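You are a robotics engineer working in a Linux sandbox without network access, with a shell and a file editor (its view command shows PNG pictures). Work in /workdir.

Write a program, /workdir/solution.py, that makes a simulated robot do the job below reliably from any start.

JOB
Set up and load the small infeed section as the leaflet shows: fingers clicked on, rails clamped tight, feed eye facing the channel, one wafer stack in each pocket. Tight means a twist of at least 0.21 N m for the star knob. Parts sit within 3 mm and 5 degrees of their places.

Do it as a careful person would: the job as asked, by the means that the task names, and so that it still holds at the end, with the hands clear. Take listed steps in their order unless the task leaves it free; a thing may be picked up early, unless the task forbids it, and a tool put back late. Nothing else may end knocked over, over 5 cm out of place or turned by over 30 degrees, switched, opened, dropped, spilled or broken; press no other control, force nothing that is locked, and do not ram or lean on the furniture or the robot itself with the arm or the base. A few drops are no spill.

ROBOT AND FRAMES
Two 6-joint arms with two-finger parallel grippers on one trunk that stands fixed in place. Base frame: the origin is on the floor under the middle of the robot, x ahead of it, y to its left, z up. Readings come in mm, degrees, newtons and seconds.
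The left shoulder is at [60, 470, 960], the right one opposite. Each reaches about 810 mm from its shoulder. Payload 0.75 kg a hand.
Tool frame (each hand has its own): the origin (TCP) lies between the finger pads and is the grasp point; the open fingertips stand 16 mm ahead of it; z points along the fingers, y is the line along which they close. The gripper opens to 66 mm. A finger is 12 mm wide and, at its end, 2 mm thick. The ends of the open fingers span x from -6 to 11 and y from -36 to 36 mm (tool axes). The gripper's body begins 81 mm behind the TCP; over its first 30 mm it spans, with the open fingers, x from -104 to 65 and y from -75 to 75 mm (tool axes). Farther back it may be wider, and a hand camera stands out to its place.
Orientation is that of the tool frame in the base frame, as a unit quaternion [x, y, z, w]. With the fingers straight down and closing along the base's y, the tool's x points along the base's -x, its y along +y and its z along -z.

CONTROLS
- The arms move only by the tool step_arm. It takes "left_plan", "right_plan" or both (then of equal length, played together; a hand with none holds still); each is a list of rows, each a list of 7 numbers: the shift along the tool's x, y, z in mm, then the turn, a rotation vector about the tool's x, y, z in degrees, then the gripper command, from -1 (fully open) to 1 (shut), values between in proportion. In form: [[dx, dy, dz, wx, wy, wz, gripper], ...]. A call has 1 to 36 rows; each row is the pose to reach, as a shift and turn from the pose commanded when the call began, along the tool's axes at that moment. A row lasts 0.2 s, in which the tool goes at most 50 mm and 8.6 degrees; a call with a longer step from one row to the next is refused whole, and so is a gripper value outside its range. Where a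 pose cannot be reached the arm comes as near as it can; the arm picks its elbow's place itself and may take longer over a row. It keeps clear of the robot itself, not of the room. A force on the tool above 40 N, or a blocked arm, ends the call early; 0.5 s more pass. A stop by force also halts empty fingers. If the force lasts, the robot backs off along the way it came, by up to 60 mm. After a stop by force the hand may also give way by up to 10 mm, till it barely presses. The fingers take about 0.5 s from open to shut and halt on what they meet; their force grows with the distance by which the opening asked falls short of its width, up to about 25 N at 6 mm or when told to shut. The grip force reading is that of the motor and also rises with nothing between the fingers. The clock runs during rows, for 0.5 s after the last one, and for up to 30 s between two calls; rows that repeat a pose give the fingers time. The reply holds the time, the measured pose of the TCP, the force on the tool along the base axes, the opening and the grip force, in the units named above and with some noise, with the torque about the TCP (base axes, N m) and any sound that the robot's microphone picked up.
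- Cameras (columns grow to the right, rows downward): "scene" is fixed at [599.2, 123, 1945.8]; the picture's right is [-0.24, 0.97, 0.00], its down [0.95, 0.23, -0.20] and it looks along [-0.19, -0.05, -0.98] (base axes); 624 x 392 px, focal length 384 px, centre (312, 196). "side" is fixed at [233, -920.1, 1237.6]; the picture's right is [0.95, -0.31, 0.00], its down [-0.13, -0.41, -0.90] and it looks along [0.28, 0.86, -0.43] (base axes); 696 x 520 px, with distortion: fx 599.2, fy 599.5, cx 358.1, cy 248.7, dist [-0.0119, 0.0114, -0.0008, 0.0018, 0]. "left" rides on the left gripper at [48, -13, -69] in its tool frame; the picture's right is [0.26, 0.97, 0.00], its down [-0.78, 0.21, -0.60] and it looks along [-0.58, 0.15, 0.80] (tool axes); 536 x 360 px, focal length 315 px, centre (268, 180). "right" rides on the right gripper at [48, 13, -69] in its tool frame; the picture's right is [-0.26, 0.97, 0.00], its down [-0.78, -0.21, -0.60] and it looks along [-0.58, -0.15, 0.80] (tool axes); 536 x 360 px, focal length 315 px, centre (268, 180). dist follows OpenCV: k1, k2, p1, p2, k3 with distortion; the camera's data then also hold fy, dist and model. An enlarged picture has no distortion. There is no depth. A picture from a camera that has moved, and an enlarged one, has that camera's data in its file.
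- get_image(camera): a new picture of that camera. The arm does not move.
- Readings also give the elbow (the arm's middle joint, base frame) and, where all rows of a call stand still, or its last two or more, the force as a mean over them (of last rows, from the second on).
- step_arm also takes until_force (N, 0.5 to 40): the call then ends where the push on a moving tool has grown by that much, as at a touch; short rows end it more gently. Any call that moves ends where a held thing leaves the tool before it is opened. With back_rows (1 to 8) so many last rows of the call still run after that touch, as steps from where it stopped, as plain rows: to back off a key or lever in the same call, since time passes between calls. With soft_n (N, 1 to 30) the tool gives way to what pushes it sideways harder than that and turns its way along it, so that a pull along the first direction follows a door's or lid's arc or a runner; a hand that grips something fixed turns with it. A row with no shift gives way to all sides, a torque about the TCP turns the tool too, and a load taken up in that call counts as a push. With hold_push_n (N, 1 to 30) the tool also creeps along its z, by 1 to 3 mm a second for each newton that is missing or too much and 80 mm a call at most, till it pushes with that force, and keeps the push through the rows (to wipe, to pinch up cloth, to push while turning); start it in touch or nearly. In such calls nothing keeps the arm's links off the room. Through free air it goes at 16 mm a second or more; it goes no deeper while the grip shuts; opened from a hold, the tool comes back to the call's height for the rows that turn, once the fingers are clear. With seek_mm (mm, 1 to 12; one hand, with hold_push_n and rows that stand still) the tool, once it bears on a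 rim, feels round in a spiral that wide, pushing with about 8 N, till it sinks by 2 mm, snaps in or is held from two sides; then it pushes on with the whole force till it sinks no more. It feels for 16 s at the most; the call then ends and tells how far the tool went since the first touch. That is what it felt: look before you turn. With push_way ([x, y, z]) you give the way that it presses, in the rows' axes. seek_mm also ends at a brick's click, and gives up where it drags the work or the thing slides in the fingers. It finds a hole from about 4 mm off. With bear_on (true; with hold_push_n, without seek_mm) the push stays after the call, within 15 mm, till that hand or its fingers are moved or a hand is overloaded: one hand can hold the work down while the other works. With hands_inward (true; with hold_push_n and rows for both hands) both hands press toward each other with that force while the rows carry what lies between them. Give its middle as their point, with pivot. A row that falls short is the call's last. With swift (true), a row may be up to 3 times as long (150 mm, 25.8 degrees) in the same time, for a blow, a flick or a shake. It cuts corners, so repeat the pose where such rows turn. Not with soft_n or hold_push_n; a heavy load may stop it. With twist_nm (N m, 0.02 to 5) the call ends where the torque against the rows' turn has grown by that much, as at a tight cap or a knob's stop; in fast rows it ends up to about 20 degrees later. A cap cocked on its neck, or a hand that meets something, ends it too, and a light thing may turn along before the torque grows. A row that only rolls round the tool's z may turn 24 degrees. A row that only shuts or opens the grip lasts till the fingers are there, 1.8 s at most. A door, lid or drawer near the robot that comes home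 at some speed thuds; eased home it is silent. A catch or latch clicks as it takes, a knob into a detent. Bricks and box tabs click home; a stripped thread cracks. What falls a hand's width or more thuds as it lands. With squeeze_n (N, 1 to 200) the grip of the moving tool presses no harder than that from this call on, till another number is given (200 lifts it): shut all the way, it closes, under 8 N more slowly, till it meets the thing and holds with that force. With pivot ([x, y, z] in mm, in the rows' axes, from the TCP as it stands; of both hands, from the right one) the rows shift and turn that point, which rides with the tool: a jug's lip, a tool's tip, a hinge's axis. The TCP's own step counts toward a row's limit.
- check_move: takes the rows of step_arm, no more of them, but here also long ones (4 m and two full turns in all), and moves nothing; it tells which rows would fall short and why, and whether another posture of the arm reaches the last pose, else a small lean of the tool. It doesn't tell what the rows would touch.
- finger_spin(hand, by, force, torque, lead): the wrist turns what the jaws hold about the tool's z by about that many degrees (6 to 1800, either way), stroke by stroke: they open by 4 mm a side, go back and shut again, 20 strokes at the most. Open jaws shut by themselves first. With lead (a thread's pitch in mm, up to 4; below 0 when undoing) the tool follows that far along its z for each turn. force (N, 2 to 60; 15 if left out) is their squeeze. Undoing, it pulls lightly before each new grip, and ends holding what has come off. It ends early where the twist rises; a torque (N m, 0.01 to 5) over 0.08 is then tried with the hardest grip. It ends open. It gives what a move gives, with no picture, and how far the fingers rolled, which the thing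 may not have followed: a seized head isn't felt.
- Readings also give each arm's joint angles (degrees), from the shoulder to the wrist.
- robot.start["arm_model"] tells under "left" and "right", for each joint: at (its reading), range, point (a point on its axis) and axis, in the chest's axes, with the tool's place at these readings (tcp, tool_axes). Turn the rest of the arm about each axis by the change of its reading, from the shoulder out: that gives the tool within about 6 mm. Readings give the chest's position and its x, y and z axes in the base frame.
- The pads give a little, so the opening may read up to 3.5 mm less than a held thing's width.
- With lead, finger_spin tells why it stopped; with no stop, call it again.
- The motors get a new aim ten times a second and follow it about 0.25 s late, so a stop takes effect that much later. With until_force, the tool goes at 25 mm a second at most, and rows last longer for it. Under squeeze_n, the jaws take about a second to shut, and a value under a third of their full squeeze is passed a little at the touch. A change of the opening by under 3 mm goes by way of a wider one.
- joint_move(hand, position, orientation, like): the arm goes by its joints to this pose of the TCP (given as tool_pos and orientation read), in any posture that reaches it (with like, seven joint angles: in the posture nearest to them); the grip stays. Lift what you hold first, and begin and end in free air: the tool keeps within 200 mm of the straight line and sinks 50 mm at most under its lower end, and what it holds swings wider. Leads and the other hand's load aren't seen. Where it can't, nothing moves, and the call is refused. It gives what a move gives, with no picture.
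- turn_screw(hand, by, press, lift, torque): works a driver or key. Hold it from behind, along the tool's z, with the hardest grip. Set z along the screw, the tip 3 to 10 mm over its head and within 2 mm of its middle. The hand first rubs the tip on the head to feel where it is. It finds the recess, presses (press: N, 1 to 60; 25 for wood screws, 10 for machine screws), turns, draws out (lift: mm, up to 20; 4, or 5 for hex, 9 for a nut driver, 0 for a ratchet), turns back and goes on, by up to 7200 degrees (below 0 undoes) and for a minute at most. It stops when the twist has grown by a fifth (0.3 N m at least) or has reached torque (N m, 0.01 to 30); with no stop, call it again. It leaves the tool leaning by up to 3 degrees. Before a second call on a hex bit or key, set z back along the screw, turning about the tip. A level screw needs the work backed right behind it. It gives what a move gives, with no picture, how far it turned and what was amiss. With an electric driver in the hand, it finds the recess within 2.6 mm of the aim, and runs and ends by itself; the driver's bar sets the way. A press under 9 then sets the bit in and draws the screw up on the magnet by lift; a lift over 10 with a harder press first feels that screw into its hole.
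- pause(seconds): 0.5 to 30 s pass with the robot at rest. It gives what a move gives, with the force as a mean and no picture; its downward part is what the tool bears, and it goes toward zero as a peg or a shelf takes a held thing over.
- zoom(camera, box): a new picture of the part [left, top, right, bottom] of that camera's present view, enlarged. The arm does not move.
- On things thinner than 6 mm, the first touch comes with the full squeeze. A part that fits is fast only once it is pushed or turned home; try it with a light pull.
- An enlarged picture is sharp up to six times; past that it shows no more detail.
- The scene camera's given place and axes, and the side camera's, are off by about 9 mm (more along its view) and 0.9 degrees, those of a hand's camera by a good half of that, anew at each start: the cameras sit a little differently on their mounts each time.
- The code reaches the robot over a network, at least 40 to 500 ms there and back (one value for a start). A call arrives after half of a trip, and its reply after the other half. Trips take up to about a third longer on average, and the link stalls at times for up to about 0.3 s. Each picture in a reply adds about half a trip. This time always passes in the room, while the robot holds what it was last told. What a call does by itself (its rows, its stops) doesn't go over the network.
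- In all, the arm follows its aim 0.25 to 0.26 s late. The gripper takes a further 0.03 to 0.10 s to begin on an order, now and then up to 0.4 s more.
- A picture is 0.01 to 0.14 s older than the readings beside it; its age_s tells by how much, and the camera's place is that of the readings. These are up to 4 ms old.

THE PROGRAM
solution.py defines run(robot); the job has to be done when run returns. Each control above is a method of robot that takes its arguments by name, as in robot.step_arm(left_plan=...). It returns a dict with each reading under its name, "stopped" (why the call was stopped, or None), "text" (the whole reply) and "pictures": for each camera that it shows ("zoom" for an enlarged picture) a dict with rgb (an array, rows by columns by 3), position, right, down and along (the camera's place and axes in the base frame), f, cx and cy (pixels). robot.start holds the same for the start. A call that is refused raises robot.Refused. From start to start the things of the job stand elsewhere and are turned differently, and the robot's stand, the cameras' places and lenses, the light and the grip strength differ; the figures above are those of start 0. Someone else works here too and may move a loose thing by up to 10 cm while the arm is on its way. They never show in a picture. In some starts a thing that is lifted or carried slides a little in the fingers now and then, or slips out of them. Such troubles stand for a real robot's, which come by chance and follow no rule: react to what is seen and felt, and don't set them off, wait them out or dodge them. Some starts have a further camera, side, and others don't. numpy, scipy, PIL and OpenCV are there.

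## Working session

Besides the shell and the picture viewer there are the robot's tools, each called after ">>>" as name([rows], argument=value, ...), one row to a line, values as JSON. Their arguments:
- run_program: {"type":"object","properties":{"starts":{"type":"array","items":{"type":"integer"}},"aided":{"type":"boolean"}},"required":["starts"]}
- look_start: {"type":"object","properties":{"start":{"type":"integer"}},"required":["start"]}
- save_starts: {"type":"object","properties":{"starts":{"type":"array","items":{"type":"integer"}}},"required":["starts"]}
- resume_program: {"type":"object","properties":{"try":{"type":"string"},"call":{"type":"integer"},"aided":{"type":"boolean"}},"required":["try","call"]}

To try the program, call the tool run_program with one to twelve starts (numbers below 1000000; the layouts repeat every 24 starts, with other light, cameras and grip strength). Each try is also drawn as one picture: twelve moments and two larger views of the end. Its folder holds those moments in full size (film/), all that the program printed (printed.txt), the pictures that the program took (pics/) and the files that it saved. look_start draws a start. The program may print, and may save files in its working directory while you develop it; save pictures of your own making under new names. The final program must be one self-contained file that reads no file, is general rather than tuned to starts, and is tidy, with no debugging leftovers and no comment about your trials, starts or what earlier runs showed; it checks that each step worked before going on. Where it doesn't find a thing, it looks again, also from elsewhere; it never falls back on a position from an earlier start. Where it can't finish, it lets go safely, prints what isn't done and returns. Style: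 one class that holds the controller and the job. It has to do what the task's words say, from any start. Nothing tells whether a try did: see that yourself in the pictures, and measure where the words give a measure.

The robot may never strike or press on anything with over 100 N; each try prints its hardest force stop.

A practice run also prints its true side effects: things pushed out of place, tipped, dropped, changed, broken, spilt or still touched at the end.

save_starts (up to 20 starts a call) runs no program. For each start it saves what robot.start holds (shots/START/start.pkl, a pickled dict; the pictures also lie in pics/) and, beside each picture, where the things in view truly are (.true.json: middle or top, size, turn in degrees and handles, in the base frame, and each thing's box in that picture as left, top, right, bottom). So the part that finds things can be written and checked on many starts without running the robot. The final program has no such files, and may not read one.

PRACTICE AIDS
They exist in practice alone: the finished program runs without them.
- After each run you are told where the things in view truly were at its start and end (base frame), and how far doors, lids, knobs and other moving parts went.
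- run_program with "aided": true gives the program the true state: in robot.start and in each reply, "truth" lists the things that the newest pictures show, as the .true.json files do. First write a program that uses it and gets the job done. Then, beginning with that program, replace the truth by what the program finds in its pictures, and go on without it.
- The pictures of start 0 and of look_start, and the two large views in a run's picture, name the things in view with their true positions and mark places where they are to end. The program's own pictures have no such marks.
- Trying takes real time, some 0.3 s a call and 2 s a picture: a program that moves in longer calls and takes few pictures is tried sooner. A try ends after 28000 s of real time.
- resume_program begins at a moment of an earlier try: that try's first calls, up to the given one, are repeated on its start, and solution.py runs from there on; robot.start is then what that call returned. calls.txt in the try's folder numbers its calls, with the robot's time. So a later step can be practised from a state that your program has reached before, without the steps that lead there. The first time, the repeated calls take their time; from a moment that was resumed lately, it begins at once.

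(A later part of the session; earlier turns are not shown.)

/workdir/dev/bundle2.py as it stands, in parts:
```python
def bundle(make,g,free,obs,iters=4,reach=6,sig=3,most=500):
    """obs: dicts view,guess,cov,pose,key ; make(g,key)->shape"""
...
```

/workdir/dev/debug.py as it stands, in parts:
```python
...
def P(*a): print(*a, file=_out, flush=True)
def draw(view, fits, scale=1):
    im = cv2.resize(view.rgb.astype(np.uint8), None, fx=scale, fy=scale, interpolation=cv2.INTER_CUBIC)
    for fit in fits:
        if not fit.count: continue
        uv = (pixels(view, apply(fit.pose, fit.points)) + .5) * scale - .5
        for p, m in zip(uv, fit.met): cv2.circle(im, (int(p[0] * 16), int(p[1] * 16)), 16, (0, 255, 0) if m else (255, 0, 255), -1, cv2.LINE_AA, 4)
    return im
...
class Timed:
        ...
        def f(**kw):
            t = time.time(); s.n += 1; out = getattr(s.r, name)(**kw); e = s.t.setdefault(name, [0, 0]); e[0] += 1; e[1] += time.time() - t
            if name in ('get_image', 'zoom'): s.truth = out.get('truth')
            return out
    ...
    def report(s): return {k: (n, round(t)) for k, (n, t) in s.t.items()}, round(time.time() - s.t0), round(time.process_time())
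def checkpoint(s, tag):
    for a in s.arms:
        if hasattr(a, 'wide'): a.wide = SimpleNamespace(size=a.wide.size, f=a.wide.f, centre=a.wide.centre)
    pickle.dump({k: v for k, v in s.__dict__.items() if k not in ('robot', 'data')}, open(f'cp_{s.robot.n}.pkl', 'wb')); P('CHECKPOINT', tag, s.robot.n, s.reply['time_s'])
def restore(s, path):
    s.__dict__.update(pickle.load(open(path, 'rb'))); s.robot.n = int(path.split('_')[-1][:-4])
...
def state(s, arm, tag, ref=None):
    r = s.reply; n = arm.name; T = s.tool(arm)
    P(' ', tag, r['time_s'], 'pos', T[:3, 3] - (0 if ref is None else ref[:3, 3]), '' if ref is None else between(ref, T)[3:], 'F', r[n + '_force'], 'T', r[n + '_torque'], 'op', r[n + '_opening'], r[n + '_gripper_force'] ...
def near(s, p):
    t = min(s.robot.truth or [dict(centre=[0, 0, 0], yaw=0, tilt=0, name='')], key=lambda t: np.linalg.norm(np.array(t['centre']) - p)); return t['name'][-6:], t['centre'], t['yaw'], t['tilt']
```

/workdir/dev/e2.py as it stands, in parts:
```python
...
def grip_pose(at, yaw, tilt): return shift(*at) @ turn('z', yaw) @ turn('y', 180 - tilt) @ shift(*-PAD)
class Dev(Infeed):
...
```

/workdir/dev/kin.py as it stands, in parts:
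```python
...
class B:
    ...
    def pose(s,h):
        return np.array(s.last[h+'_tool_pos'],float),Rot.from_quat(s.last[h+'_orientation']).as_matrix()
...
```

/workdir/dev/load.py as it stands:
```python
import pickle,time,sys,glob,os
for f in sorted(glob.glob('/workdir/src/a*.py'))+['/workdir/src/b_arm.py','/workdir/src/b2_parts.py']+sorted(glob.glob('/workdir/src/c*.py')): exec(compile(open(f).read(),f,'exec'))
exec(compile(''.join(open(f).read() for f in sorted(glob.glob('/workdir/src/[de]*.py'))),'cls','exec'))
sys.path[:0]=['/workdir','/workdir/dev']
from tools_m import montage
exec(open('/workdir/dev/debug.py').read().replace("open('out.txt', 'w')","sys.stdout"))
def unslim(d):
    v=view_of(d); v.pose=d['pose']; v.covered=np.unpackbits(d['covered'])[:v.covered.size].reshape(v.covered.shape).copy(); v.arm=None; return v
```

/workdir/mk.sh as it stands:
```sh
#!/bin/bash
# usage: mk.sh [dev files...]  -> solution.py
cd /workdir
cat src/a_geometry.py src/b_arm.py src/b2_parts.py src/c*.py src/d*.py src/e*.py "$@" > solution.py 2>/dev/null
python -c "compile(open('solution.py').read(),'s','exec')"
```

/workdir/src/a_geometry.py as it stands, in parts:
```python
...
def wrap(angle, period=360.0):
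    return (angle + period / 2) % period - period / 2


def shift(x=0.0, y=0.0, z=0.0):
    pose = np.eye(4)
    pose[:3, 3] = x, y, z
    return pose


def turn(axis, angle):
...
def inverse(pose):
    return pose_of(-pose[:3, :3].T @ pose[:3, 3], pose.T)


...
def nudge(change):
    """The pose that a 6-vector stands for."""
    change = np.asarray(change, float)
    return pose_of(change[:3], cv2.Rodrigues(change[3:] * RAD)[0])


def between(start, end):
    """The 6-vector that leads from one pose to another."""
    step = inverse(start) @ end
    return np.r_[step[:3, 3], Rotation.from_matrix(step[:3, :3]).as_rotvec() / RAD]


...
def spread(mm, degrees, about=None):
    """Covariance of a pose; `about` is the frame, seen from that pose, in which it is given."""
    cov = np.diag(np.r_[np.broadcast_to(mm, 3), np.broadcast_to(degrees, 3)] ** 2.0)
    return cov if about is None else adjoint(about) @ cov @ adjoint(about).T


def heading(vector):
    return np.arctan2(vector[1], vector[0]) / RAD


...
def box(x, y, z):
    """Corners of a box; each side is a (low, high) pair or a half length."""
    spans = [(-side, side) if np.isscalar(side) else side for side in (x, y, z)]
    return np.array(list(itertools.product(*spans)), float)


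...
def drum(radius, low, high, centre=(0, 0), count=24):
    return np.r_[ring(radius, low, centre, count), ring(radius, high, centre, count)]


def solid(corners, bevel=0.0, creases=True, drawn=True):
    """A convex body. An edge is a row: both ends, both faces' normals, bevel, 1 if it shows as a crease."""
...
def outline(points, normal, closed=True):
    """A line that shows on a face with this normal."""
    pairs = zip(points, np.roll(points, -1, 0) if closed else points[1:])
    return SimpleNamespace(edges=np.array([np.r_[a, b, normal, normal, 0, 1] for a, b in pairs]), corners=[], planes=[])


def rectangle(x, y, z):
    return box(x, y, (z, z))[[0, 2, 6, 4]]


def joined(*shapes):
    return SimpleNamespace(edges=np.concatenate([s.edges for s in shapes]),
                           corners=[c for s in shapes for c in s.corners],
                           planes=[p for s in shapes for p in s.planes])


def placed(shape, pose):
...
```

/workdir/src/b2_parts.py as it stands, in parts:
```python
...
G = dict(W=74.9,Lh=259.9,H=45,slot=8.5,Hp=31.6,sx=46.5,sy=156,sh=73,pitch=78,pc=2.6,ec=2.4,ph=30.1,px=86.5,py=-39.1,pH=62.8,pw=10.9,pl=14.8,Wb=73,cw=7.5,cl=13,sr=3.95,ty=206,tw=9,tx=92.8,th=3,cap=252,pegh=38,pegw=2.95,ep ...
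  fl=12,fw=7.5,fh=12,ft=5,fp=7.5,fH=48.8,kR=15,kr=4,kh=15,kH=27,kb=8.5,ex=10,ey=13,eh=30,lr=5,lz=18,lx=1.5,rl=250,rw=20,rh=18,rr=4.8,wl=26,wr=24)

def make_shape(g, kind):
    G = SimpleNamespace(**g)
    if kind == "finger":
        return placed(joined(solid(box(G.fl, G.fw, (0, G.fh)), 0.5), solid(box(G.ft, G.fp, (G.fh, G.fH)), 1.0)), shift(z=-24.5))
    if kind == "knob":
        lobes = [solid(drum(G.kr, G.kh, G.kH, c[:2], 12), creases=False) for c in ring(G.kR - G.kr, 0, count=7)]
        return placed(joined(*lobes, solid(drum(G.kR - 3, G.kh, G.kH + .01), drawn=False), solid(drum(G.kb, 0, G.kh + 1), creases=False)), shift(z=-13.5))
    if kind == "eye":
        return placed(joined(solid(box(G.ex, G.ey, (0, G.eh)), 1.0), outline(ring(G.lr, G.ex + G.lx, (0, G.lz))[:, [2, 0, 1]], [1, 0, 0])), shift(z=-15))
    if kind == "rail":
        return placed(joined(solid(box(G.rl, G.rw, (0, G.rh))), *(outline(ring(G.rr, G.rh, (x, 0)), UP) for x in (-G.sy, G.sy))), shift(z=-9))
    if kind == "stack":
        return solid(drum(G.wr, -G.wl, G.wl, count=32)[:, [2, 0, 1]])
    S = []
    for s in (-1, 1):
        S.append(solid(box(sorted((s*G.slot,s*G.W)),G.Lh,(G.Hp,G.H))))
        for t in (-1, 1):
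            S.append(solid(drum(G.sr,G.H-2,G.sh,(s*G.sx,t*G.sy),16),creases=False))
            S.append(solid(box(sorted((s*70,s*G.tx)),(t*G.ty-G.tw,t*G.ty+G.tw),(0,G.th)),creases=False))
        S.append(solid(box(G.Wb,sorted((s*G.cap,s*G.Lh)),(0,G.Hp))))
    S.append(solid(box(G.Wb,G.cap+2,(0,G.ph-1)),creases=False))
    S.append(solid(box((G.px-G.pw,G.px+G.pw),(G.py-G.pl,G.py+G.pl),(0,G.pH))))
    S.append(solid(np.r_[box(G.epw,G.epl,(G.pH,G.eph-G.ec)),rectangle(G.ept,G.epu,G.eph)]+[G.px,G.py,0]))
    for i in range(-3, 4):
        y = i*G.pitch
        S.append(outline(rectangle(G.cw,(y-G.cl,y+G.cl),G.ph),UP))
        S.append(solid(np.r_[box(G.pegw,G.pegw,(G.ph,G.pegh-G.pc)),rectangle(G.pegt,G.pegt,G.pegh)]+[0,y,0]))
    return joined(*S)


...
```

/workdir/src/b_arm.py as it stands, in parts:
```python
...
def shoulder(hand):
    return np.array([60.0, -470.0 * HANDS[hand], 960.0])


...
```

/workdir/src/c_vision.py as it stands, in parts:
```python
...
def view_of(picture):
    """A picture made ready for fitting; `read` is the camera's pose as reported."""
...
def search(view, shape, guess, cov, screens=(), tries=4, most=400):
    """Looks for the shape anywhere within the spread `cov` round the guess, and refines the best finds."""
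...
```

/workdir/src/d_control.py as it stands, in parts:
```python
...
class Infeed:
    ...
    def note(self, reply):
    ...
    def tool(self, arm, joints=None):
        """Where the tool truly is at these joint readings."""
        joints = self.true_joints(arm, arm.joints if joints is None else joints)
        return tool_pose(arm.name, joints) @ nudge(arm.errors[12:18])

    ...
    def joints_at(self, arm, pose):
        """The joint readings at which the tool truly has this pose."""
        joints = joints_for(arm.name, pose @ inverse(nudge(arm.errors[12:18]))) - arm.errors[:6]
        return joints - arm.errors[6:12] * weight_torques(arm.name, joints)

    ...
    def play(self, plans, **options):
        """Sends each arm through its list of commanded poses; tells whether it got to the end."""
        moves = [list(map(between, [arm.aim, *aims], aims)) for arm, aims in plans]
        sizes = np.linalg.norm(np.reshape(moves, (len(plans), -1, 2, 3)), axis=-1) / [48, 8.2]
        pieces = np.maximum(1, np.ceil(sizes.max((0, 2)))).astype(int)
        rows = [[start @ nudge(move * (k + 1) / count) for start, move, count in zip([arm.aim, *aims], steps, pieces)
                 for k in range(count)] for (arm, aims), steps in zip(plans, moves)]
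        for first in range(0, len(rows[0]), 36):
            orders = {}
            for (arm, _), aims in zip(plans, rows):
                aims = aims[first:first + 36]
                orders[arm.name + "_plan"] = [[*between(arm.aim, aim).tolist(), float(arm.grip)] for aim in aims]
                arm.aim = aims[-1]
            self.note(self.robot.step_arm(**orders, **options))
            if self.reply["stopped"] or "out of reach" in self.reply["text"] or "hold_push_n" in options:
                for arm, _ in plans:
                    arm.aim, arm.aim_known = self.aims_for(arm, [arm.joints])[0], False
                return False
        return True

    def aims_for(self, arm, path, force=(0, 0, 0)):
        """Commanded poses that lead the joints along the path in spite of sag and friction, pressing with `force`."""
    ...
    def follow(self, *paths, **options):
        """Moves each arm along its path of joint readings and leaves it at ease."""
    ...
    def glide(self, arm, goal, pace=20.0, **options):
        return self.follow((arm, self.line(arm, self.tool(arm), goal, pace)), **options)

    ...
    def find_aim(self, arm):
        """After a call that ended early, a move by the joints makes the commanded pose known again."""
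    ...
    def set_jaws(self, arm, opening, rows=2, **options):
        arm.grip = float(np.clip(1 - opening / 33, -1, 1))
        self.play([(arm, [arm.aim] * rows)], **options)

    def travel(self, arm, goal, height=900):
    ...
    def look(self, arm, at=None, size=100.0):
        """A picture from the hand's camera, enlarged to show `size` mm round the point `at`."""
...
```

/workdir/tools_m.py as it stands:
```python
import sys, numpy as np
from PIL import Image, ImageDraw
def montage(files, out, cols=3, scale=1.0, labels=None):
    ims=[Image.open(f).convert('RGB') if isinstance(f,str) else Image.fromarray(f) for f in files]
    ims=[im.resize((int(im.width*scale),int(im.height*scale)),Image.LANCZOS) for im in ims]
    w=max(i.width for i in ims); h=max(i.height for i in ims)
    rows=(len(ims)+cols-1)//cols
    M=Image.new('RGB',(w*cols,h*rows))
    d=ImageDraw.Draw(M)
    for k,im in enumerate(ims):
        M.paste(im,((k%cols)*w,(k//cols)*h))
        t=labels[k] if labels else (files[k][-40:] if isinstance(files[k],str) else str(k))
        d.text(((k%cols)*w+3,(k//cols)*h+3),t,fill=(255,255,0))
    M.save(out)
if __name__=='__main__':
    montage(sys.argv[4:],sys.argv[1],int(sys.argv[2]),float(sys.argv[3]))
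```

View /workdir/tmp/m1.png

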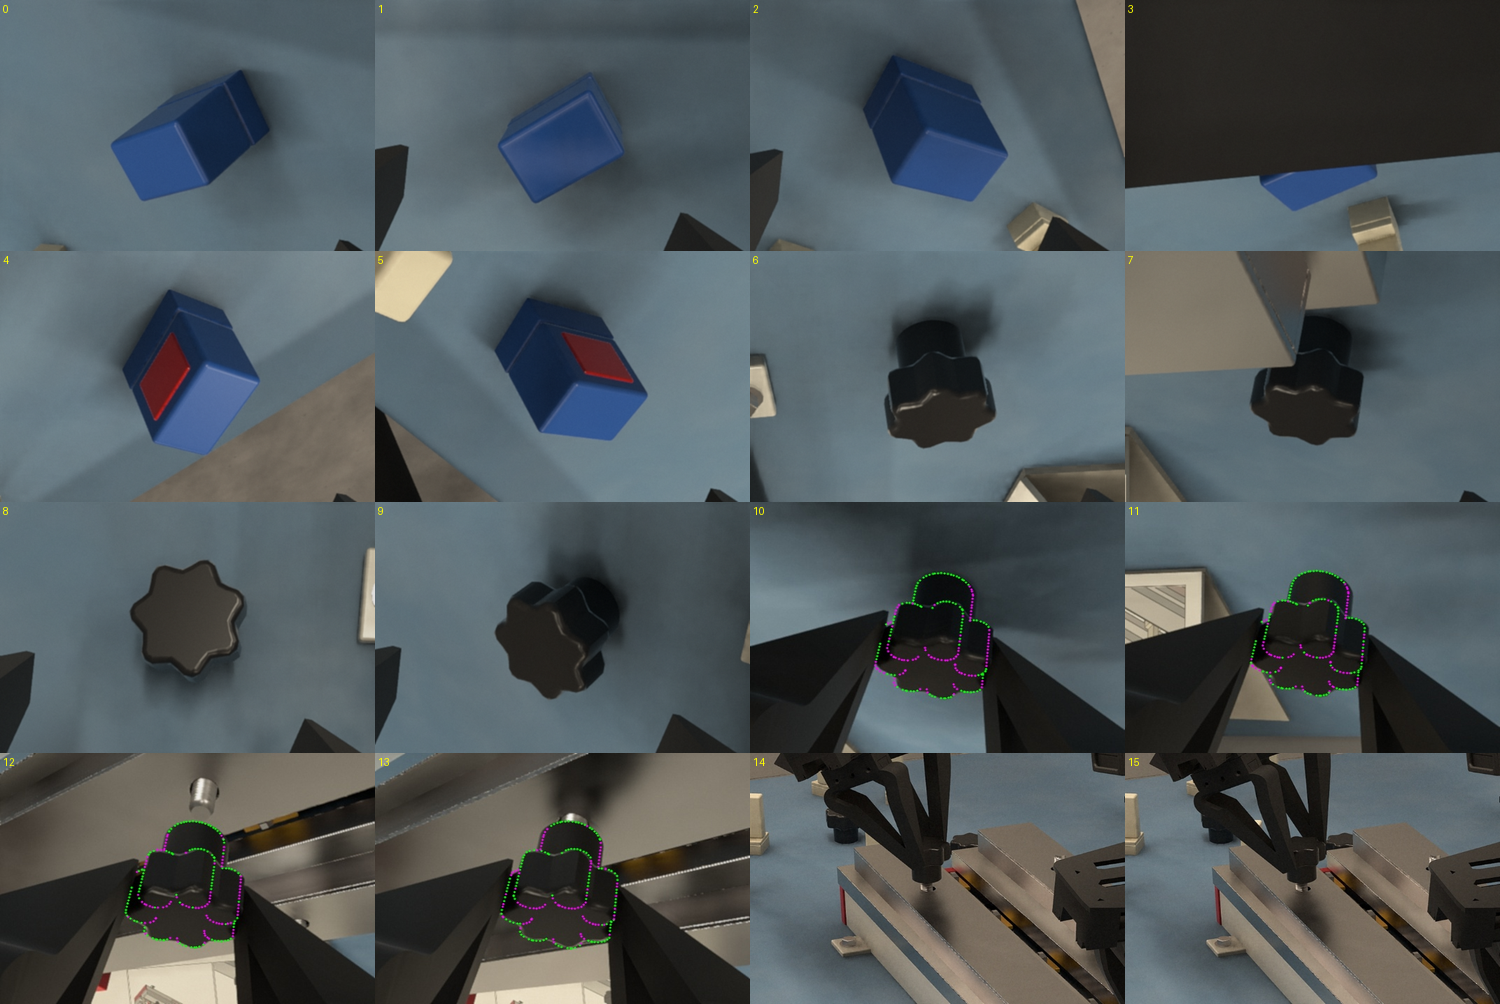

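```bash
cd /workdir && python - <<'E'
import re
s=open('src/b2_parts.py').read()
a=s.index('    if kind == "knob"'); b=s.index('    if kind == "rail"')
s=s[:a]+'''    if kind == "knob":
        angles = np.linspace(-1, 1, 9)[[0, 2, 3, 4, 5, 6, 8]] * np.pi / 7
        radii = G.kR - G.kr * np.array([1, G.k2, G.k1, 0, G.k1, G.k2, 1])
        lobe = np.r_[np.c_[radii * np.cos(angles), radii * np.sin(angles)], [[0, 0]]]
        lobe = solid(np.array([[*point, z] for point in lobe for z in (G.kh, G.kH)]), creases=False)
        lobe.edges = lobe.edges[np.minimum(lobe.edges[:, 0], lobe.edges[:, 3]) > 1]
        lobes = [placed(lobe, turn("z", k * 360 / 7)) for k in range(7)]
        return placed(joined(*lobes, solid(drum(G.kR - G.kr + 0.2, G.kh, G.kH), drawn=False), solid(drum(G.kb, 0, G.kh + 1), creases=False)), shift(z=-13.5))
    if kind == "eye":
        return placed(joined(solid(box(G.ex, G.ey, (G.ef, G.eh)), 1.0), solid(box(G.efx, G.efy, (0, G.ef)), 0.3), outline(rectangle(G.lr, (G.lz, G.lz2), G.ex + G.lx)[:, [2, 0, 1]], [1, 0, 0])), shift(z=-17))
'''+s[b:]
s=s.replace("kR=15,kr=4,kh=15,kH=27,kb=8.5,ex=10,ey=13,eh=30,lr=5,lz=18,lx=1.5","kR=15,kr=2.6,k1=0.13,k2=0.45,kh=14,kH=26,kb=8.5,ex=9,ey=12,eh=34,ef=10,efx=9.8,efy=12.8,lr=8,lz=15,lz2=30,lx=1")
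open('src/b2_parts.py','w').write(s)
E
cat > dev/t10.py <<'E'
exec(open('dev/load.py').read()); exec(open('dev/bundle2.py').read())
D=pickle.load(open('runs/015_start6/data.pkl','rb')); del D[3]; g=G; ims=[]
for kind,c,free in(('eye',(273,347,757.5),'ex ey eh ef efx efy lr lz lz2 lx'),('knob',(643,152,754),'kR kr kh kH kb')):
    V=[unslim(d) for d in D if d['kind']==kind]; S=make_shape(g,kind); v=V[-2]
    fs=[search(v,S,inverse(v.pose)@shift(*c)@turn('z',a),spread((3,3,.3),(.1,.1,15))) for a in range(0,360 if kind=='eye' else 60,30)]
    T=v.pose@max(fs,key=lambda f:f.support*f.count**.2).pose
    for it in range(3):
        obs=[dict(view=v,guess=inverse(v.pose)@T,pose=inverse(v.pose)@T,cov=spread((.5,.5,.3),(.1,.1,2)),key=kind) for v in V]
        g=bundle(make_shape,g,free.split(),obs,iters=4,reach=(14,8,5)[it])
        T=T@nudge(np.mean([between(T,o['view'].pose@o['pose']) for o in obs],0)*[1,1,0,0,0,1])
    print(T[:3,3],heading(T[:,0]))
    ims+=[draw(o['view'],[o['fit']])[40:320,110:420] for o in obs]
montage(ims,'tmp/m1.png',5,1)
s=pickle.load(open('shots/0/start.pkl','rb')); p=s['pictures']['scene']; v=view_of(p)
for uv in((120,85),(512,178),(135,22)):
  for z in (833,):
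    r=v.read[:3,:3]@np.r_[(np.array(uv)-v.centre)/v.f,1]; print(v.read[:3,3]+r*(z-v.read[2,3])/r[2])
v=view_of(s['pictures']['side'])
for uv in((155,420),(143,160),(120,518)):
  for z in (833,):
    r=v.read[:3,:3]@np.r_[(np.array(uv)-v.centre)/v.f,1]; print(v.read[:3,3]+r*(z-v.read[2,3])/r[2])
D=pickle.load(open('runs/015_start6/data.pkl','rb')); v=unslim(D[3]); print(v.pose[:3,3])
for uv in ((0,268),(535,218)):
  for z in(813,833):
    r=v.pose[:3,:3]@np.r_[(np.array(uv)-v.centre)/v.f,1]; print(v.pose[:3,3]+r*(z-v.pose[2,3])/r[2])
E
python dev/t10.py
cat > dev/r.py <<'E'
def run(robot):
    s = Dev(Timed(robot)); data = []
    try:
        restore(s, '/workdir/runs/015_start6/cp_164.pkl'); arm = s.arms[0]
        out = heading(s.goal[:3, 3] - shoulder('left')); c = s.goal[:3, 3] + [0, 0, 7 + 8]
        G_ = lambda a, dz=0: grip_pose(c + [0, 0, dz], out + a, 40)
        s.glide(arm, G_(0)); s.follow((arm, [s.joints_at(arm, G_(a)) for a in np.linspace(0, 51.4, 8)]))
        for k in range(8):
            state(s, arm, 'start', G_(51.4))
            s.set_jaws(arm, 26.5, 2); state(s, arm, 'shut', G_(51.4))
            ok = s.follow((arm, [s.joints_at(arm, G_(a, -.5)) for a in np.linspace(51.4, -51.4, 15)[1:]]), twist_nm=0.4); state(s, arm, 'end', G_(-51.4))
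            s.set_jaws(arm, 44, 2); s.look(arm, c, 60); t = near(s, c); P(t); c[2] = t[1][2] + 8
            if not ok: break
            s.follow((arm, [s.joints_at(arm, G_(a)) for a in np.linspace(-51.4, 51.4, 15)[1:]]))
        s.c = c; checkpoint(s, 'turned')
    except Exception: P(traceback.format_exc())
    P(s.robot.report())
E
./mk.sh dev/debug.py dev/e2.py dev/r.py
```

```text
0.467483227884223 ex=9.22(0.03) ey=11.96(0.04) eh=32.62(0.11) ef=10.20(0.09) efx=9.71(0.05) efy=12.58(0.06) lr=10.07(0.19) lz=13.61(0.92) lz2=28.92(0.26) lx=0.28(0.07)
0.4659008181361123 ex=9.22(0.04) ey=11.93(0.04) eh=32.76(0.12) ef=10.48(0.10) efx=9.64(0.05) efy=12.52(0.06) lr=10.08(0.19) lz=13.75(0.55) lz2=29.17(0.26) lx=0.28(0.06)
0.4580502765208648 ex=9.23(0.04) ey=11.84(0.05) eh=32.62(0.11) ef=10.28(0.09) efx=9.66(0.05) efy=12.70(0.06) lr=9.83(0.17) lz=11.64(1.26) lz2=28.91(0.25) lx=0.30(0.06)
[276.87 345.88 757.46] -149.27390271168244
0.8910639459021928 kR=15.16(0.03) kr=3.03(0.05) kh=14.78(0.07) kH=25.75(0.07) kb=9.15(0.04)
0.8878635136163092 kR=15.15(0.03) kr=3.10(0.05) kh=14.98(0.07) kH=25.77(0.06) kb=9.17(0.04)
0.8805351357511728 kR=15.12(0.03) kr=3.10(0.05) kh=14.99(0.07) kH=25.79(0.07) kb=9.18(0.04)
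[642.56 152.96 753.95] 47.09634831650421
[ 178.68 -599.06  833.  ]
[184.96 637.15 833.  ]
[ -43.5  -626.06  833.  ]
[ 183.95 -424.02  833.  ]
[171.19 478.63 833.  ]
[ 155.3  -535.29  833.  ]
[ 92.02 319.57 890.69]
[206.48 303.29 813.  ]
[177.01 307.48 833.  ]
[206.88 368.79 813.  ]
[177.31 356.12 833.  ]
```

View /workdir/tmp/m1.png

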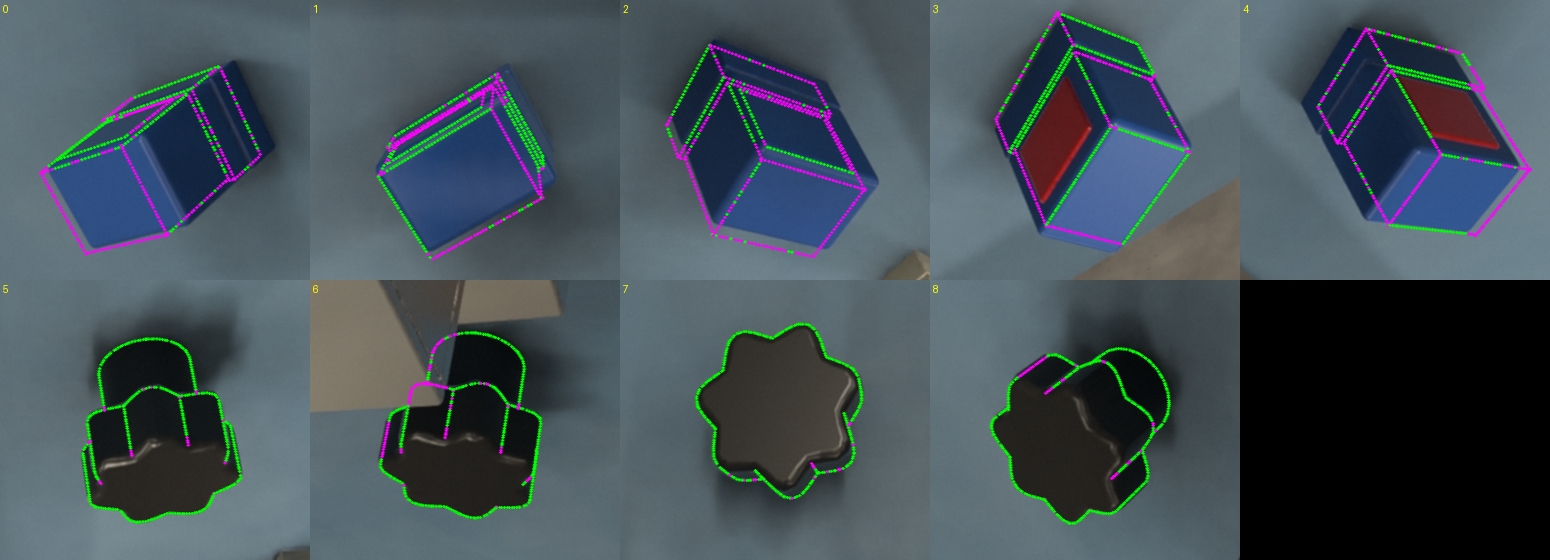

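>>> resume_program(try="015_start6", call=164, aided=true)

```text
start 6: the program ran to its end; ended at 482 s after 42 calls; force stops 0; side effects: none; picture: runs/016_start6/film.png
truly, at the start (base frame, mm): short guide rail middle [271.0, -31.0, 749.0], turned -92.0 degrees; short guide rail middle [371.0, -101.0, 749.0], turned -90.0 degrees; small wafer stack middle [319.0, -418.0, 764.0], turned -24.0 degrees; small wafer stack middle [291.0, -550.0, 764.0], turned -59.0 degrees; small wafer stack middle [720.0, -446.0, 764.0], turned 161.0 degrees; small wafer stack middle [378.0, -538.0, 764.0], turned 98.0 degrees; small wafer stack middle [480.0, -536.0, 764.0], turned 73.0 degrees; small wafer stack middle [477.0, -426.0, 764.0], turned -174.0 degrees; pusher finger middle [267.0, 434.0, 764.0], turned 110.0 degrees; pusher finger middle [482.0, 262.0, 764.0], turned 62.0 degrees; pusher finger middle [416.0, 357.0, 764.0], turned -121.0 degrees; pusher finger middle [371.0, 268.0, 764.0], turned -161.0 degrees; pusher finger middle [553.0, 429.0, 764.0], turned -110.0 degrees; pusher finger middle [507.0, 464.0, 764.0], turned 118.0 degrees; pusher finger middle [352.0, 377.0, 764.0], turned -162.0 degrees; star knob middle [644.0, 153.0, 753.0], turned -56.0 degrees
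truly, at the end (base frame, mm): short guide rail middle [459.0, -71.0, 795.0], turned -90.0 degrees; short guide rail middle [551.0, -69.0, 795.0], turned -90.0 degrees; small wafer stack middle [319.0, -418.0, 764.0], turned -24.0 degrees; small wafer stack middle [291.0, -550.0, 764.0], turned -59.0 degrees; small wafer stack middle [720.0, -446.0, 764.0], turned 161.0 degrees; small wafer stack middle [378.0, -538.0, 764.0], turned 98.0 degrees; small wafer stack middle [480.0, -536.0, 764.0], turned 73.0 degrees; small wafer stack middle [477.0, -426.0, 764.0], turned -174.0 degrees; pusher finger middle [267.0, 434.0, 764.0], turned 110.0 degrees; pusher finger middle [482.0, 262.0, 764.0], turned 62.0 degrees; pusher finger middle [416.0, 357.0, 764.0], turned -121.0 degrees; pusher finger middle [371.0, 268.0, 764.0], turned -161.0 degrees; pusher finger middle [553.0, 429.0, 764.0], turned -110.0 degrees; pusher finger middle [507.0, 464.0, 764.0], turned 118.0 degrees; pusher finger middle [352.0, 377.0, 764.0], turned -162.0 degrees; star knob middle [458.0, 86.0, 822.0], turned 179.0 degrees
```

```bash
cd /workdir; cut -c1-350 $(ls -d runs/* | tail -1)/out.txt
```

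```text
  start 392.2 pos [-0.52  0.85  0.04] [0.02 0.13 0.23] F [-0.2, -0.9, -1.1] T [0.28, -0.08, 0.18] op 44.2 0.1  
  shut 393.4 pos [-0.3  -0.25  0.91] [ 0.22 -0.1   0.23] F [2.8, -6.4, 0.2] T [0.22, 0.05, 0.21] op 29.4 16.1  
  end 397.6 pos [ 0.07 -0.11  0.57] [ 0.12 -0.01  0.6 ] F [4.1, -2.1, 0.0] T [-0.01, 0.05, -0.19] op 29.4 15.0  
('r knob', [458.0, 86.0, 825.0], -171.0, 0)
  start 403.3 pos [-0.99  0.01 -0.03] [0.01 0.31 0.34] F [-4.9, 7.7, -1.1] T [-0.27, 0.02, -0.22] op 44.2 0.1  
  shut 404.6 pos [-0.08 -0.61  0.67] [0.18 0.   0.4 ] F [1.9, -6.3, 0.4] T [0.38, 0.15, 0.3] op 29.4 16.2  
  end 408.8 pos [0.11 0.05 0.6 ] [-0.01 -0.22  0.44] F [0.6, -1.4, 0.4] T [-0.02, -0.04, -0.09] op 29.4 15.5  
('r knob', [459.0, 87.0, 824.0], 86.0, 0)
  start 414.5 pos [-0.03  1.15 -0.3 ] [-0.12 -0.01 -0.02] F [-0.3, -1.3, -1.4] T [0.25, -0.05, 0.18] op 44.5 0.0  
  shut 415.7 pos [-0.47 -0.48 -0.1 ] [ 0.17 -0.01  0.12] F [-0.2, 5.1, 0.8] T [-0.13, -0.12, -0.1] op 29.4 16.0  
  end 420.7 pos [-0.01  0.   -0.11] [-0.03  0.01  0.55] F [4.0, -1.8, -0.5] T [-0.03, 0.12, -0.21] op 29.4 15.4  
('r knob', [459.0, 86.0, 824.0], -18.0, 0)
  start 426.4 pos [-0.29 -0.87 -0.29] [-0.08  0.09 -0.08] F [3.6, -6.8, -1.3] T [0.17, 0.04, 0.18] op 44.5 0.1  
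  shut 427.7 pos [ 0.03 -0.52 -0.21] [-0.04 -0.14  0.07] F [3.3, -9.2, 0.3] T [0.19, 0.23, 0.28] op 29.4 15.6  
  end 432.1 pos [ 0.03  0.1  -0.02] [-0.11 -0.04  0.45] F [4.3, -2.6, 0.2] T [-0.03, 0.1, -0.23] op 29.4 16.6  
('r knob', [458.0, 85.0, 824.0], -122.0, 0)
  start 437.5 pos [-0.67  0.41 -0.21] [-0.18  0.14  0.15] F [-0.6, 1.0, -0.9] T [0.19, -0.07, 0.07] op 44.5 0.0  
  shut 438.8 pos [-0.91 -0.84 -0.13] [0.1  0.15 0.29] F [3.6, -6.3, -0.5] T [0.14, 0.09, 0.23] op 29.4 15.6  
  end 443.0 pos [ 0.07  0.69 -0.18] [-0.05  0.22  0.47] F [-2.6, 1.0, 0.6] T [-0.13, -0.05, -0.08] op 29.4 15.9  
('r knob', [458.0, 87.0, 823.0], 135.0, 0)
  start 448.7 pos [-1.12  0.76 -0.3 ] [-0.14  0.13  0.23] F [-0.5, 0.1, -1.2] T [0.23, -0.07, 0.17] op 44.2 0.2  
  shut 449.9 pos [-1.12 -0.82 -0.17] [0.23 0.07 0.34] F [4.4, -6.4, 0.6] T [0.23, 0.19, 0.27] op 29.4 15.8  
  end 454.2 pos [ 0.01  1.35 -0.41] [-0.12  0.14  0.33] F [-2.8, 1.8, -0.4] T [-0.13, -0.07, -0.04] op 29.4 15.3  
('r knob', [459.0, 86.0, 823.0], 30.0, 0)
  start 459.9 pos [-1.87  1.21 -1.57] [-0.16  0.34  0.41] F [-3.3, 5.5, -1.9] T [0.04, -0.03, 0.05] op 44.5 0.1  
  shut 461.1 pos [-2.2  -1.02 -1.44] [0.27 0.16 0.33] F [0.9, -2.8, 0.1] T [0.21, 0.13, 0.3] op 29.4 15.6  
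  end 465.3 pos [-0.16  2.04 -1.49] [0.16 0.28 0.32] F [-6.8, 4.3, 0.0] T [-0.09, -0.16, 0.05] op 29.4 16.2  
('r knob', [459.0, 85.0, 822.0], -76.0, 0)
  start 471.0 pos [-0.74  0.64 -0.93] [-0.2   0.17 -0.02] F [0.1, -1.9, -2.1] T [0.18, -0.04, 0.1] op 44.5 0.0  
  shut 472.2 pos [-1.29 -1.17 -0.83] [0.16 0.06 0.24] F [4.1, -5.8, -0.9] T [0.17, 0.19, 0.24] op 29.4 12.8  
  end 476.5 pos [-0.47  0.97 -0.9 ] [0.08 0.36 0.39] F [-11.5, 6.7, -1.0] T [-0.16, -0.32, 0.29] op 29.4 12.2  
('r knob', [458.0, 86.0, 822.0], 179.0, 0)
CHECKPOINT turned 206 482.2
({'step_arm': (34, 110), 'zoom': (8, 6)}, 116, 1)
```

```bash
cd /workdir && sed -i 's/kR=15,kr=2.6,k1=0.13,k2=0.45,kh=14,kH=26,kb=8.5/kR=15.1,kr=3.1,k1=0.13,k2=0.45,kh=15,kH=25.9,kb=9.15/; s/eh=34/eh=32/' src/b2_parts.py && sed -i 's/(273,347,757.5)/(273.5,346.5,757.5)/; s/spread((3,3,.3),(.1,.1,15))/spread((1,1,.3),(.1,.1,15))/; s/^s=pickle/raise SystemExit\ns=pickle/' dev/t10.py && python dev/t10.py
python - <<'E'
s=open('src/d_control.py').read()
s=s.replace("axis=-1) / [48, 8.2]","axis=-1) / [48, 8.2] / (3 if options.get('swift') else 1)")
open('src/d_control.py','w').write(s)
E
cat > dev/r.py <<'E'
def run(robot):
    s = Dev(Timed(robot)); data = []
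    try:
        restore(s, '/workdir/runs/016_start6/cp_206.pkl'); arm = s.arms[0]
        out = heading(s.goal[:3, 3] - shoulder('left')); c = s.c
        G_ = lambda a, dz=0: grip_pose(c + [0, 0, dz], out + a, 0)
        A = 128.5
        s.glide(arm, shift(z=40) @ s.tool(arm)); s.travel(arm, G_(A, 20), 860); s.glide(arm, G_(A), 6)
        for k in range(8):
            state(s, arm, 'start', G_(A))
            s.set_jaws(arm, 26.5, 1)
            ok = s.follow((arm, [s.joints_at(arm, G_(a, -.5)) for a in np.linspace(A, -A, 14)[1:]]), twist_nm=0.4, swift=True); state(s, arm, 'end', G_(-A))
            if not ok: s.note(s.robot.pause(seconds=.5)); state(s, arm, 'pause', G_(-A))
            s.set_jaws(arm, 44, 1); s.look(arm, c, 60); t = near(s, c); P(t); c[2] = t[1][2] + 8
            if not ok and t[1][2] < 819: break
            s.follow((arm, [s.joints_at(arm, G_(a)) for a in np.linspace(-A, A, 12)[1:]]), swift=True)
        a0 = wrap(heading(-s.tool(arm)[:, 0]) - out); a1 = a0 + 51.4 * round((80 - a0) / 51.4); s.find_aim(arm)
        s.follow((arm, [s.joints_at(arm, G_(a)) for a in np.linspace(a0, a1, 12)[1:]]), swift=True); s.a1 = a1
        s.c = c; checkpoint(s, 'turned')
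        s.set_jaws(arm, 0, 1); state(s, arm, 'shut', G_(a1))
        for d in (2, 4, 6, 8, 10, 13, 16, 20, 25, 30, 36, 42, 50, 60, 70, 80):
            s.play([(arm, s.aims_for(arm, [s.joints_at(arm, G_(a1 - d))] * 3))]); state(s, arm, 'twist %d' % d, G_(a1)); s.look(arm, c, 60); P(near(s, c))
    except Exception: P(traceback.format_exc())
    P(s.robot.report())
E
./mk.sh dev/debug.py dev/e2.py dev/r.py
```

```text
0.6621978076540908 ex=9.25(0.02) ey=12.31(0.04) eh=31.65(0.09) ef=10.25(0.07) efx=9.46(0.04) efy=12.44(0.05) lr=8.35(0.29) lz=12.45(0.43) lz2=32.46(0.20) lx=0.61(0.06)
0.6834057674732057 ex=9.22(0.02) ey=12.29(0.04) eh=31.77(0.09) ef=10.30(0.09) efx=9.39(0.04) efy=12.27(0.05) lr=8.50(0.24) lz=11.38(0.26) lz2=32.52(0.18) lx=0.60(0.05)
0.6739276901265796 ex=9.21(0.02) ey=12.27(0.04) eh=31.80(0.09) ef=10.29(0.09) efx=9.39(0.04) efy=12.26(0.05) lr=8.22(0.30) lz=11.36(0.21) lz2=32.63(0.19) lx=0.66(0.05)
[275.92 345.67 757.33] -149.39836885142591
0.8948190328787534 kR=15.18(0.03) kr=3.15(0.05) kh=15.05(0.07) kH=25.75(0.07) kb=9.17(0.04)
0.8973509376944137 kR=15.15(0.03) kr=3.14(0.05) kh=15.03(0.07) kH=25.78(0.07) kb=9.17(0.04)
0.8785595766708508 kR=15.12(0.03) kr=3.14(0.05) kh=15.00(0.07) kH=25.81(0.07) kb=9.17(0.04)
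[642.53 152.98 754.01] -4.368089150023552
```

>>> resume_program(try="016_start6", call=206, aided=true)

```text
start 6: the program ran to its end; ended at 587 s after 73 calls; force stops 0; side effects: star knob is still touched; picture: runs/017_start6/film.png
truly, at the start (base frame, mm): short guide rail middle [271.0, -31.0, 749.0], turned -92.0 degrees; short guide rail middle [371.0, -101.0, 749.0], turned -90.0 degrees; small wafer stack middle [319.0, -418.0, 764.0], turned -24.0 degrees; small wafer stack middle [291.0, -550.0, 764.0], turned -59.0 degrees; small wafer stack middle [720.0, -446.0, 764.0], turned 161.0 degrees; small wafer stack middle [378.0, -538.0, 764.0], turned 98.0 degrees; small wafer stack middle [480.0, -536.0, 764.0], turned 73.0 degrees; small wafer stack middle [477.0, -426.0, 764.0], turned -174.0 degrees; pusher finger middle [267.0, 434.0, 764.0], turned 110.0 degrees; pusher finger middle [482.0, 262.0, 764.0], turned 62.0 degrees; pusher finger middle [416.0, 357.0, 764.0], turned -121.0 degrees; pusher finger middle [371.0, 268.0, 764.0], turned -161.0 degrees; pusher finger middle [553.0, 429.0, 764.0], turned -110.0 degrees; pusher finger middle [507.0, 464.0, 764.0], turned 118.0 degrees; pusher finger middle [352.0, 377.0, 764.0], turned -162.0 degrees; star knob middle [644.0, 153.0, 753.0], turned -56.0 degrees
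truly, at the end (base frame, mm): short guide rail middle [459.0, -71.0, 795.0], turned -90.0 degrees; short guide rail middle [551.0, -69.0, 795.0], turned -90.0 degrees; small wafer stack middle [319.0, -418.0, 764.0], turned -24.0 degrees; small wafer stack middle [291.0, -550.0, 764.0], turned -59.0 degrees; small wafer stack middle [720.0, -446.0, 764.0], turned 161.0 degrees; small wafer stack middle [378.0, -538.0, 764.0], turned 98.0 degrees; small wafer stack middle [480.0, -536.0, 764.0], turned 73.0 degrees; small wafer stack middle [477.0, -426.0, 764.0], turned -174.0 degrees; pusher finger middle [267.0, 434.0, 764.0], turned 110.0 degrees; pusher finger middle [482.0, 262.0, 764.0], turned 62.0 degrees; pusher finger middle [416.0, 357.0, 764.0], turned -121.0 degrees; pusher finger middle [371.0, 268.0, 764.0], turned -161.0 degrees; pusher finger middle [553.0, 429.0, 764.0], turned -110.0 degrees; pusher finger middle [507.0, 464.0, 764.0], turned 118.0 degrees; pusher finger middle [352.0, 377.0, 764.0], turned -162.0 degrees; star knob middle [458.0, 85.0, 817.0], turned -118.0 degrees
```

```bash
cd /workdir; cut -c1-350 $(ls -d runs/* | tail -1)/out.txt
```

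```text
  start 490.9 pos [-0.33  0.33 -0.7 ] [-0.04 -0.19 -0.1 ] F [-4.9, 4.8, -2.2] T [-0.17, -0.07, -0.01] op 44.2 0.1  
  end 495.8 pos [-0.41 -0.43 -1.77] [-0.05  0.1   0.09] F [2.4, -2.6, -0.7] T [-0.16, -0.09, 0.01] op 29.4 12.9  
('r knob', [459.0, 85.0, 821.0], -79.0, 0)
  start 500.7 pos [0.23 0.74 1.24] [ 0.06  0.01 -0.03] F [-9.2, 8.9, -3.0] T [-0.18, -0.12, 0.02] op 44.2 0.1  
  end 505.6 pos [-1.   -0.77  1.26] [ 0.03 -0.1  -0.01] F [-3.0, 2.3, -0.4] T [-0.28, -0.25, 0.03] op 29.4 12.9  
('r knob', [459.0, 86.0, 820.0], 24.0, 0)
  start 510.3 pos [ 0.05 -0.8   0.59] [0.27 0.18 0.19] F [6.7, -6.6, -0.7] T [0.0, -0.05, 0.01] op 44.2 0.0  
  end 515.2 pos [-0.25 -0.32 -0.32] [-0.04  0.1  -0.12] F [7.8, -8.4, -0.5] T [0.1, 0.3, 0.14] op 29.4 12.9  
('r knob', [458.0, 87.0, 819.0], 127.0, 0)
  start 519.9 pos [ 0.51 -0.08  1.78] [ 0.26 -0.08  0.13] F [-2.6, 2.1, -1.6] T [-0.11, -0.15, 0.02] op 44.2 0.2  
  end 524.9 pos [ 0.47 -0.14  1.08] [-0.11  0.03 -0.25] F [9.3, -9.6, 1.6] T [0.17, 0.3, 0.08] op 29.4 13.0  
('r knob', [458.0, 85.0, 819.0], -129.0, 0)
  start 529.4 pos [ 0.93 -0.27  1.59] [0.25 0.02 0.17] F [8.3, -7.0, 0.1] T [0.24, 0.27, -0.01] op 44.2 0.0  
  end 534.3 pos [ 0.35 -0.08  0.82] [-0.16  0.29  0.07] F [-12.4, 13.2, -1.2] T [-0.32, -0.35, -0.02] op 29.4 15.8  
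('r knob', [459.0, 86.0, 818.0], -25.0, 0)
  start 539.0 pos [ 1.58 -0.07  1.76] [ 0.3  -0.04 -0.05] F [9.8, -7.8, 0.6] T [0.17, 0.29, -0.01] op 44.2 0.1  
  end 546.0 pos [-8.11 -1.43  0.54] [ 0.56 -1.11 -0.75] F [-15.8, 11.2, 0.3] T [-0.26, -0.2, 0.31] op 28.1 9.1  
('r knob', [458.0, 85.0, 817.0], -107.0, 0)
  start 550.7 pos [ 1.83 -0.2   2.14] [0.32 0.08 0.19] F [8.8, -8.4, -0.6] T [0.18, 0.25, 0.04] op 44.2 0.0  
  end 554.6 pos [14.99 -3.63  2.85] [  -2.4    -1.12 -154.32] F [8.0, -6.2, -0.8] T [0.06, 0.07, -0.14] op 27.6 10.5 stopped in row 7 (left hand): the torque grew by the amount asked; the commanded pose is now the measured one ['stopped in row 7 (left hand): the torque grew by the amount asked; the commanded pose is now the measured one']
  pause 555.7 pos [15.04 -3.51  2.86] [  -2.35   -1.23 -154.48] F [8.3, -6.9, 0.8] T [0.24, 0.09, -0.08] op 27.6 6.2  
('r knob', [458.0, 85.0, 817.0], -111.0, 0)
CHECKPOINT turned 246 561.3
  shut 562.9 pos [ 1.13 -0.34  1.38] [ 0.43 -0.2   0.  ] F [-1.9, 1.7, -0.7] T [-0.23, -0.22, 0.02] op 28.9 33.4  
  twist 2 564.1 pos [ 1.22 -0.33  1.39] [ 0.44 -0.2   0.3 ] F [-6.8, 5.3, 2.0] T [0.0, -0.02, 0.42] op 28.9 33.3  
('r knob', [458.0, 85.0, 817.0], -111.0, 0)
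  twist 4 565.6 pos [ 1.46 -0.4   1.39] [ 0.43 -0.22  2.29] F [-14.8, 14.8, -1.1] T [-0.32, -0.37, 0.46] op 28.6 32.7  
('r knob', [458.0, 85.0, 817.0], -111.0, 0)
  twist 6 567.1 pos [ 1.59 -0.48  1.4 ] [ 0.47 -0.12  3.61] F [-3.1, 5.0, 1.9] T [-0.04, -0.07, 0.56] op 28.6 32.4  
('r knob', [458.0, 85.0, 817.0], -111.0, 0)
  twist 8 568.5 pos [ 1.58 -0.78  1.35] [ 0.24 -0.06  5.63] F [-2.0, 2.6, 2.5] T [0.15, 0.11, 0.64] op 28.6 32.5  
('r knob', [458.0, 85.0, 817.0], -112.0, 0)
  twist 10 570.0 pos [ 1.72 -0.78  1.37] [ 0.25 -0.06  7.32] F [-10.3, 10.5, 2.9] T [0.02, -0.12, 0.67] op 28.6 32.9  
('r knob', [458.0, 85.0, 817.0], -113.0, 0)
  twist 13 571.5 pos [ 1.52 -0.95  1.25] [ 0.27  0.02 10.29] F [3.5, -2.9, 6.7] T [0.2, 0.12, 0.69] op 28.9 32.7  
('r knob', [458.0, 85.0, 817.0], -114.0, 0)
  twist 16 573.0 pos [ 0.97 -1.2   1.42] [ 0.19 -0.07 13.61] F [-8.2, 7.2, 1.1] T [-0.53, -0.27, 0.69] op 29.1 33.1  
('r knob', [458.0, 85.0, 817.0], -114.0, 0)
  twist 20 574.4 pos [ 1.4  -0.86  1.08] [ 0.16 -0.17 17.82] F [-14.7, 13.6, 1.5] T [-0.17, -0.05, 0.62] op 29.1 33.1  
('r knob', [458.0, 85.0, 817.0], -115.0, 0)
  twist 25 575.9 pos [ 1.05 -0.99  1.1 ] [ 0.13 -0.16 23.14] F [-10.4, 10.3, 2.2] T [-0.03, -0.17, 0.51] op 29.1 33.2  
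('r knob', [458.0, 85.0, 817.0], -115.0, 0)
  twist 30 577.4 pos [ 0.19 -1.16  1.3 ] [-0.12  0.15 28.72] F [-17.0, 17.4, 1.0] T [-0.32, -0.28, 0.4] op 28.9 33.7  
('r knob', [458.0, 85.0, 817.0], -116.0, 0)
  twist 36 578.8 pos [ 0.62 -1.35  1.24] [-0.09 -0.06 33.71] F [-12.0, 12.9, 2.9] T [-0.01, 0.17, 0.61] op 28.6 32.4  
('r knob', [458.0, 85.0, 817.0], -116.0, 0)
  twist 42 580.3 pos [ 1.13 -1.94  1.1 ] [ 0.05 -0.03 39.46] F [-18.3, 17.8, 1.6] T [-0.28, -0.19, 0.62] op 29.1 32.8  
('r knob', [458.0, 85.0, 817.0], -116.0, 0)
  twist 50 581.8 pos [ 1.39 -2.88  0.74] [ 0.21 -0.26 47.78] F [2.6, -2.5, 5.5] T [0.06, 0.34, 0.62] op 29.1 33.7  
('r knob', [458.0, 85.0, 817.0], -117.0, 0)
  twist 60 583.5 pos [ 0.58 -3.94  0.79] [-0.05 -0.13 58.36] F [-15.3, 15.0, 0.9] T [-0.44, -0.17, 0.4] op 28.9 32.9  
('r knob', [458.0, 85.0, 817.0], -117.0, 0)
  twist 70 585.1 pos [-0.52 -3.96  0.89] [ 0.12 -0.15 67.5 ] F [17.2, -17.1, -1.4] T [0.09, 0.39, 0.68] op 29.1 33.1  
('r knob', [458.0, 85.0, 817.0], -117.0, 0)
  twist 80 586.8 pos [-0.76 -3.54  0.86] [-0.06 -0.04 77.94] F [-16.0, 16.5, 0.6] T [-0.4, -0.09, 0.54] op 29.1 33.5  
('r knob', [458.0, 85.0, 817.0], -118.0, 0)
({'step_arm': (48, 88), 'zoom': (23, 11), 'pause': (1, 1), 'joint_move': (1, 0)}, 101, 1)
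```

```bash
cd /workdir
cat > dev/t11.py <<'E'
exec(open('dev/load.py').read()); exec(open('dev/bundle2.py').read())
D=pickle.load(open('runs/015_start6/data.pkl','rb')); del D[3]; g=dict(G,ex=9.5,ey=13.5,efx=10,efy=14,eh=32,lr=9,lz=15,lz2=28,lx=.8); ims=[]
kind='eye'; V=[unslim(d) for d in D if d['kind']==kind]; T=shift(275.3,346.3,757.5)@turn('z',-149.4)
for it in range(3):
    obs=[dict(view=v,guess=inverse(v.pose)@T,pose=inverse(v.pose)@T,cov=spread((.5,.5,.3),(.1,.1,1)),key=kind) for v in V]
    g=bundle(make_shape,g,'ex ey eh ef efx efy lr lz lz2 lx'.split(),obs,iters=4,reach=(12,8,5)[it])
    T=T@nudge(np.mean([between(T,o['view'].pose@o['pose']) for o in obs],0)*[1,1,0,0,0,1])
print(T[:3,3],heading(T[:,0]))
montage([draw(o['view'],[o['fit']])[40:320,110:420] for o in obs],'tmp/m1.png',5,1)
E
python dev/t11.py
```

```text
0.7492842058621181 ex=9.30(0.02) ey=13.64(0.03) eh=31.78(0.08) ef=10.16(0.09) efx=9.38(0.03) efy=13.80(0.05) lr=11.98(0.25) lz=10.45(0.21) lz2=29.55(0.51) lx=0.15(0.06)
0.7671055225459454 ex=9.29(0.02) ey=13.74(0.03) eh=31.77(0.08) ef=10.20(0.09) efx=9.34(0.04) efy=13.84(0.04) lr=12.92(0.10) lz=10.04(0.15) lz2=29.24(0.31) lx=-0.04(0.04)
0.769453605889488 ex=9.30(0.02) ey=13.73(0.03) eh=31.78(0.08) ef=10.14(0.09) efx=9.33(0.04) efy=13.85(0.04) lr=13.03(0.08) lz=10.04(3.00) lz2=28.57(0.34) lx=-0.18(0.04)
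[275.15 346.74 757.5 ] -149.2096112761937
```

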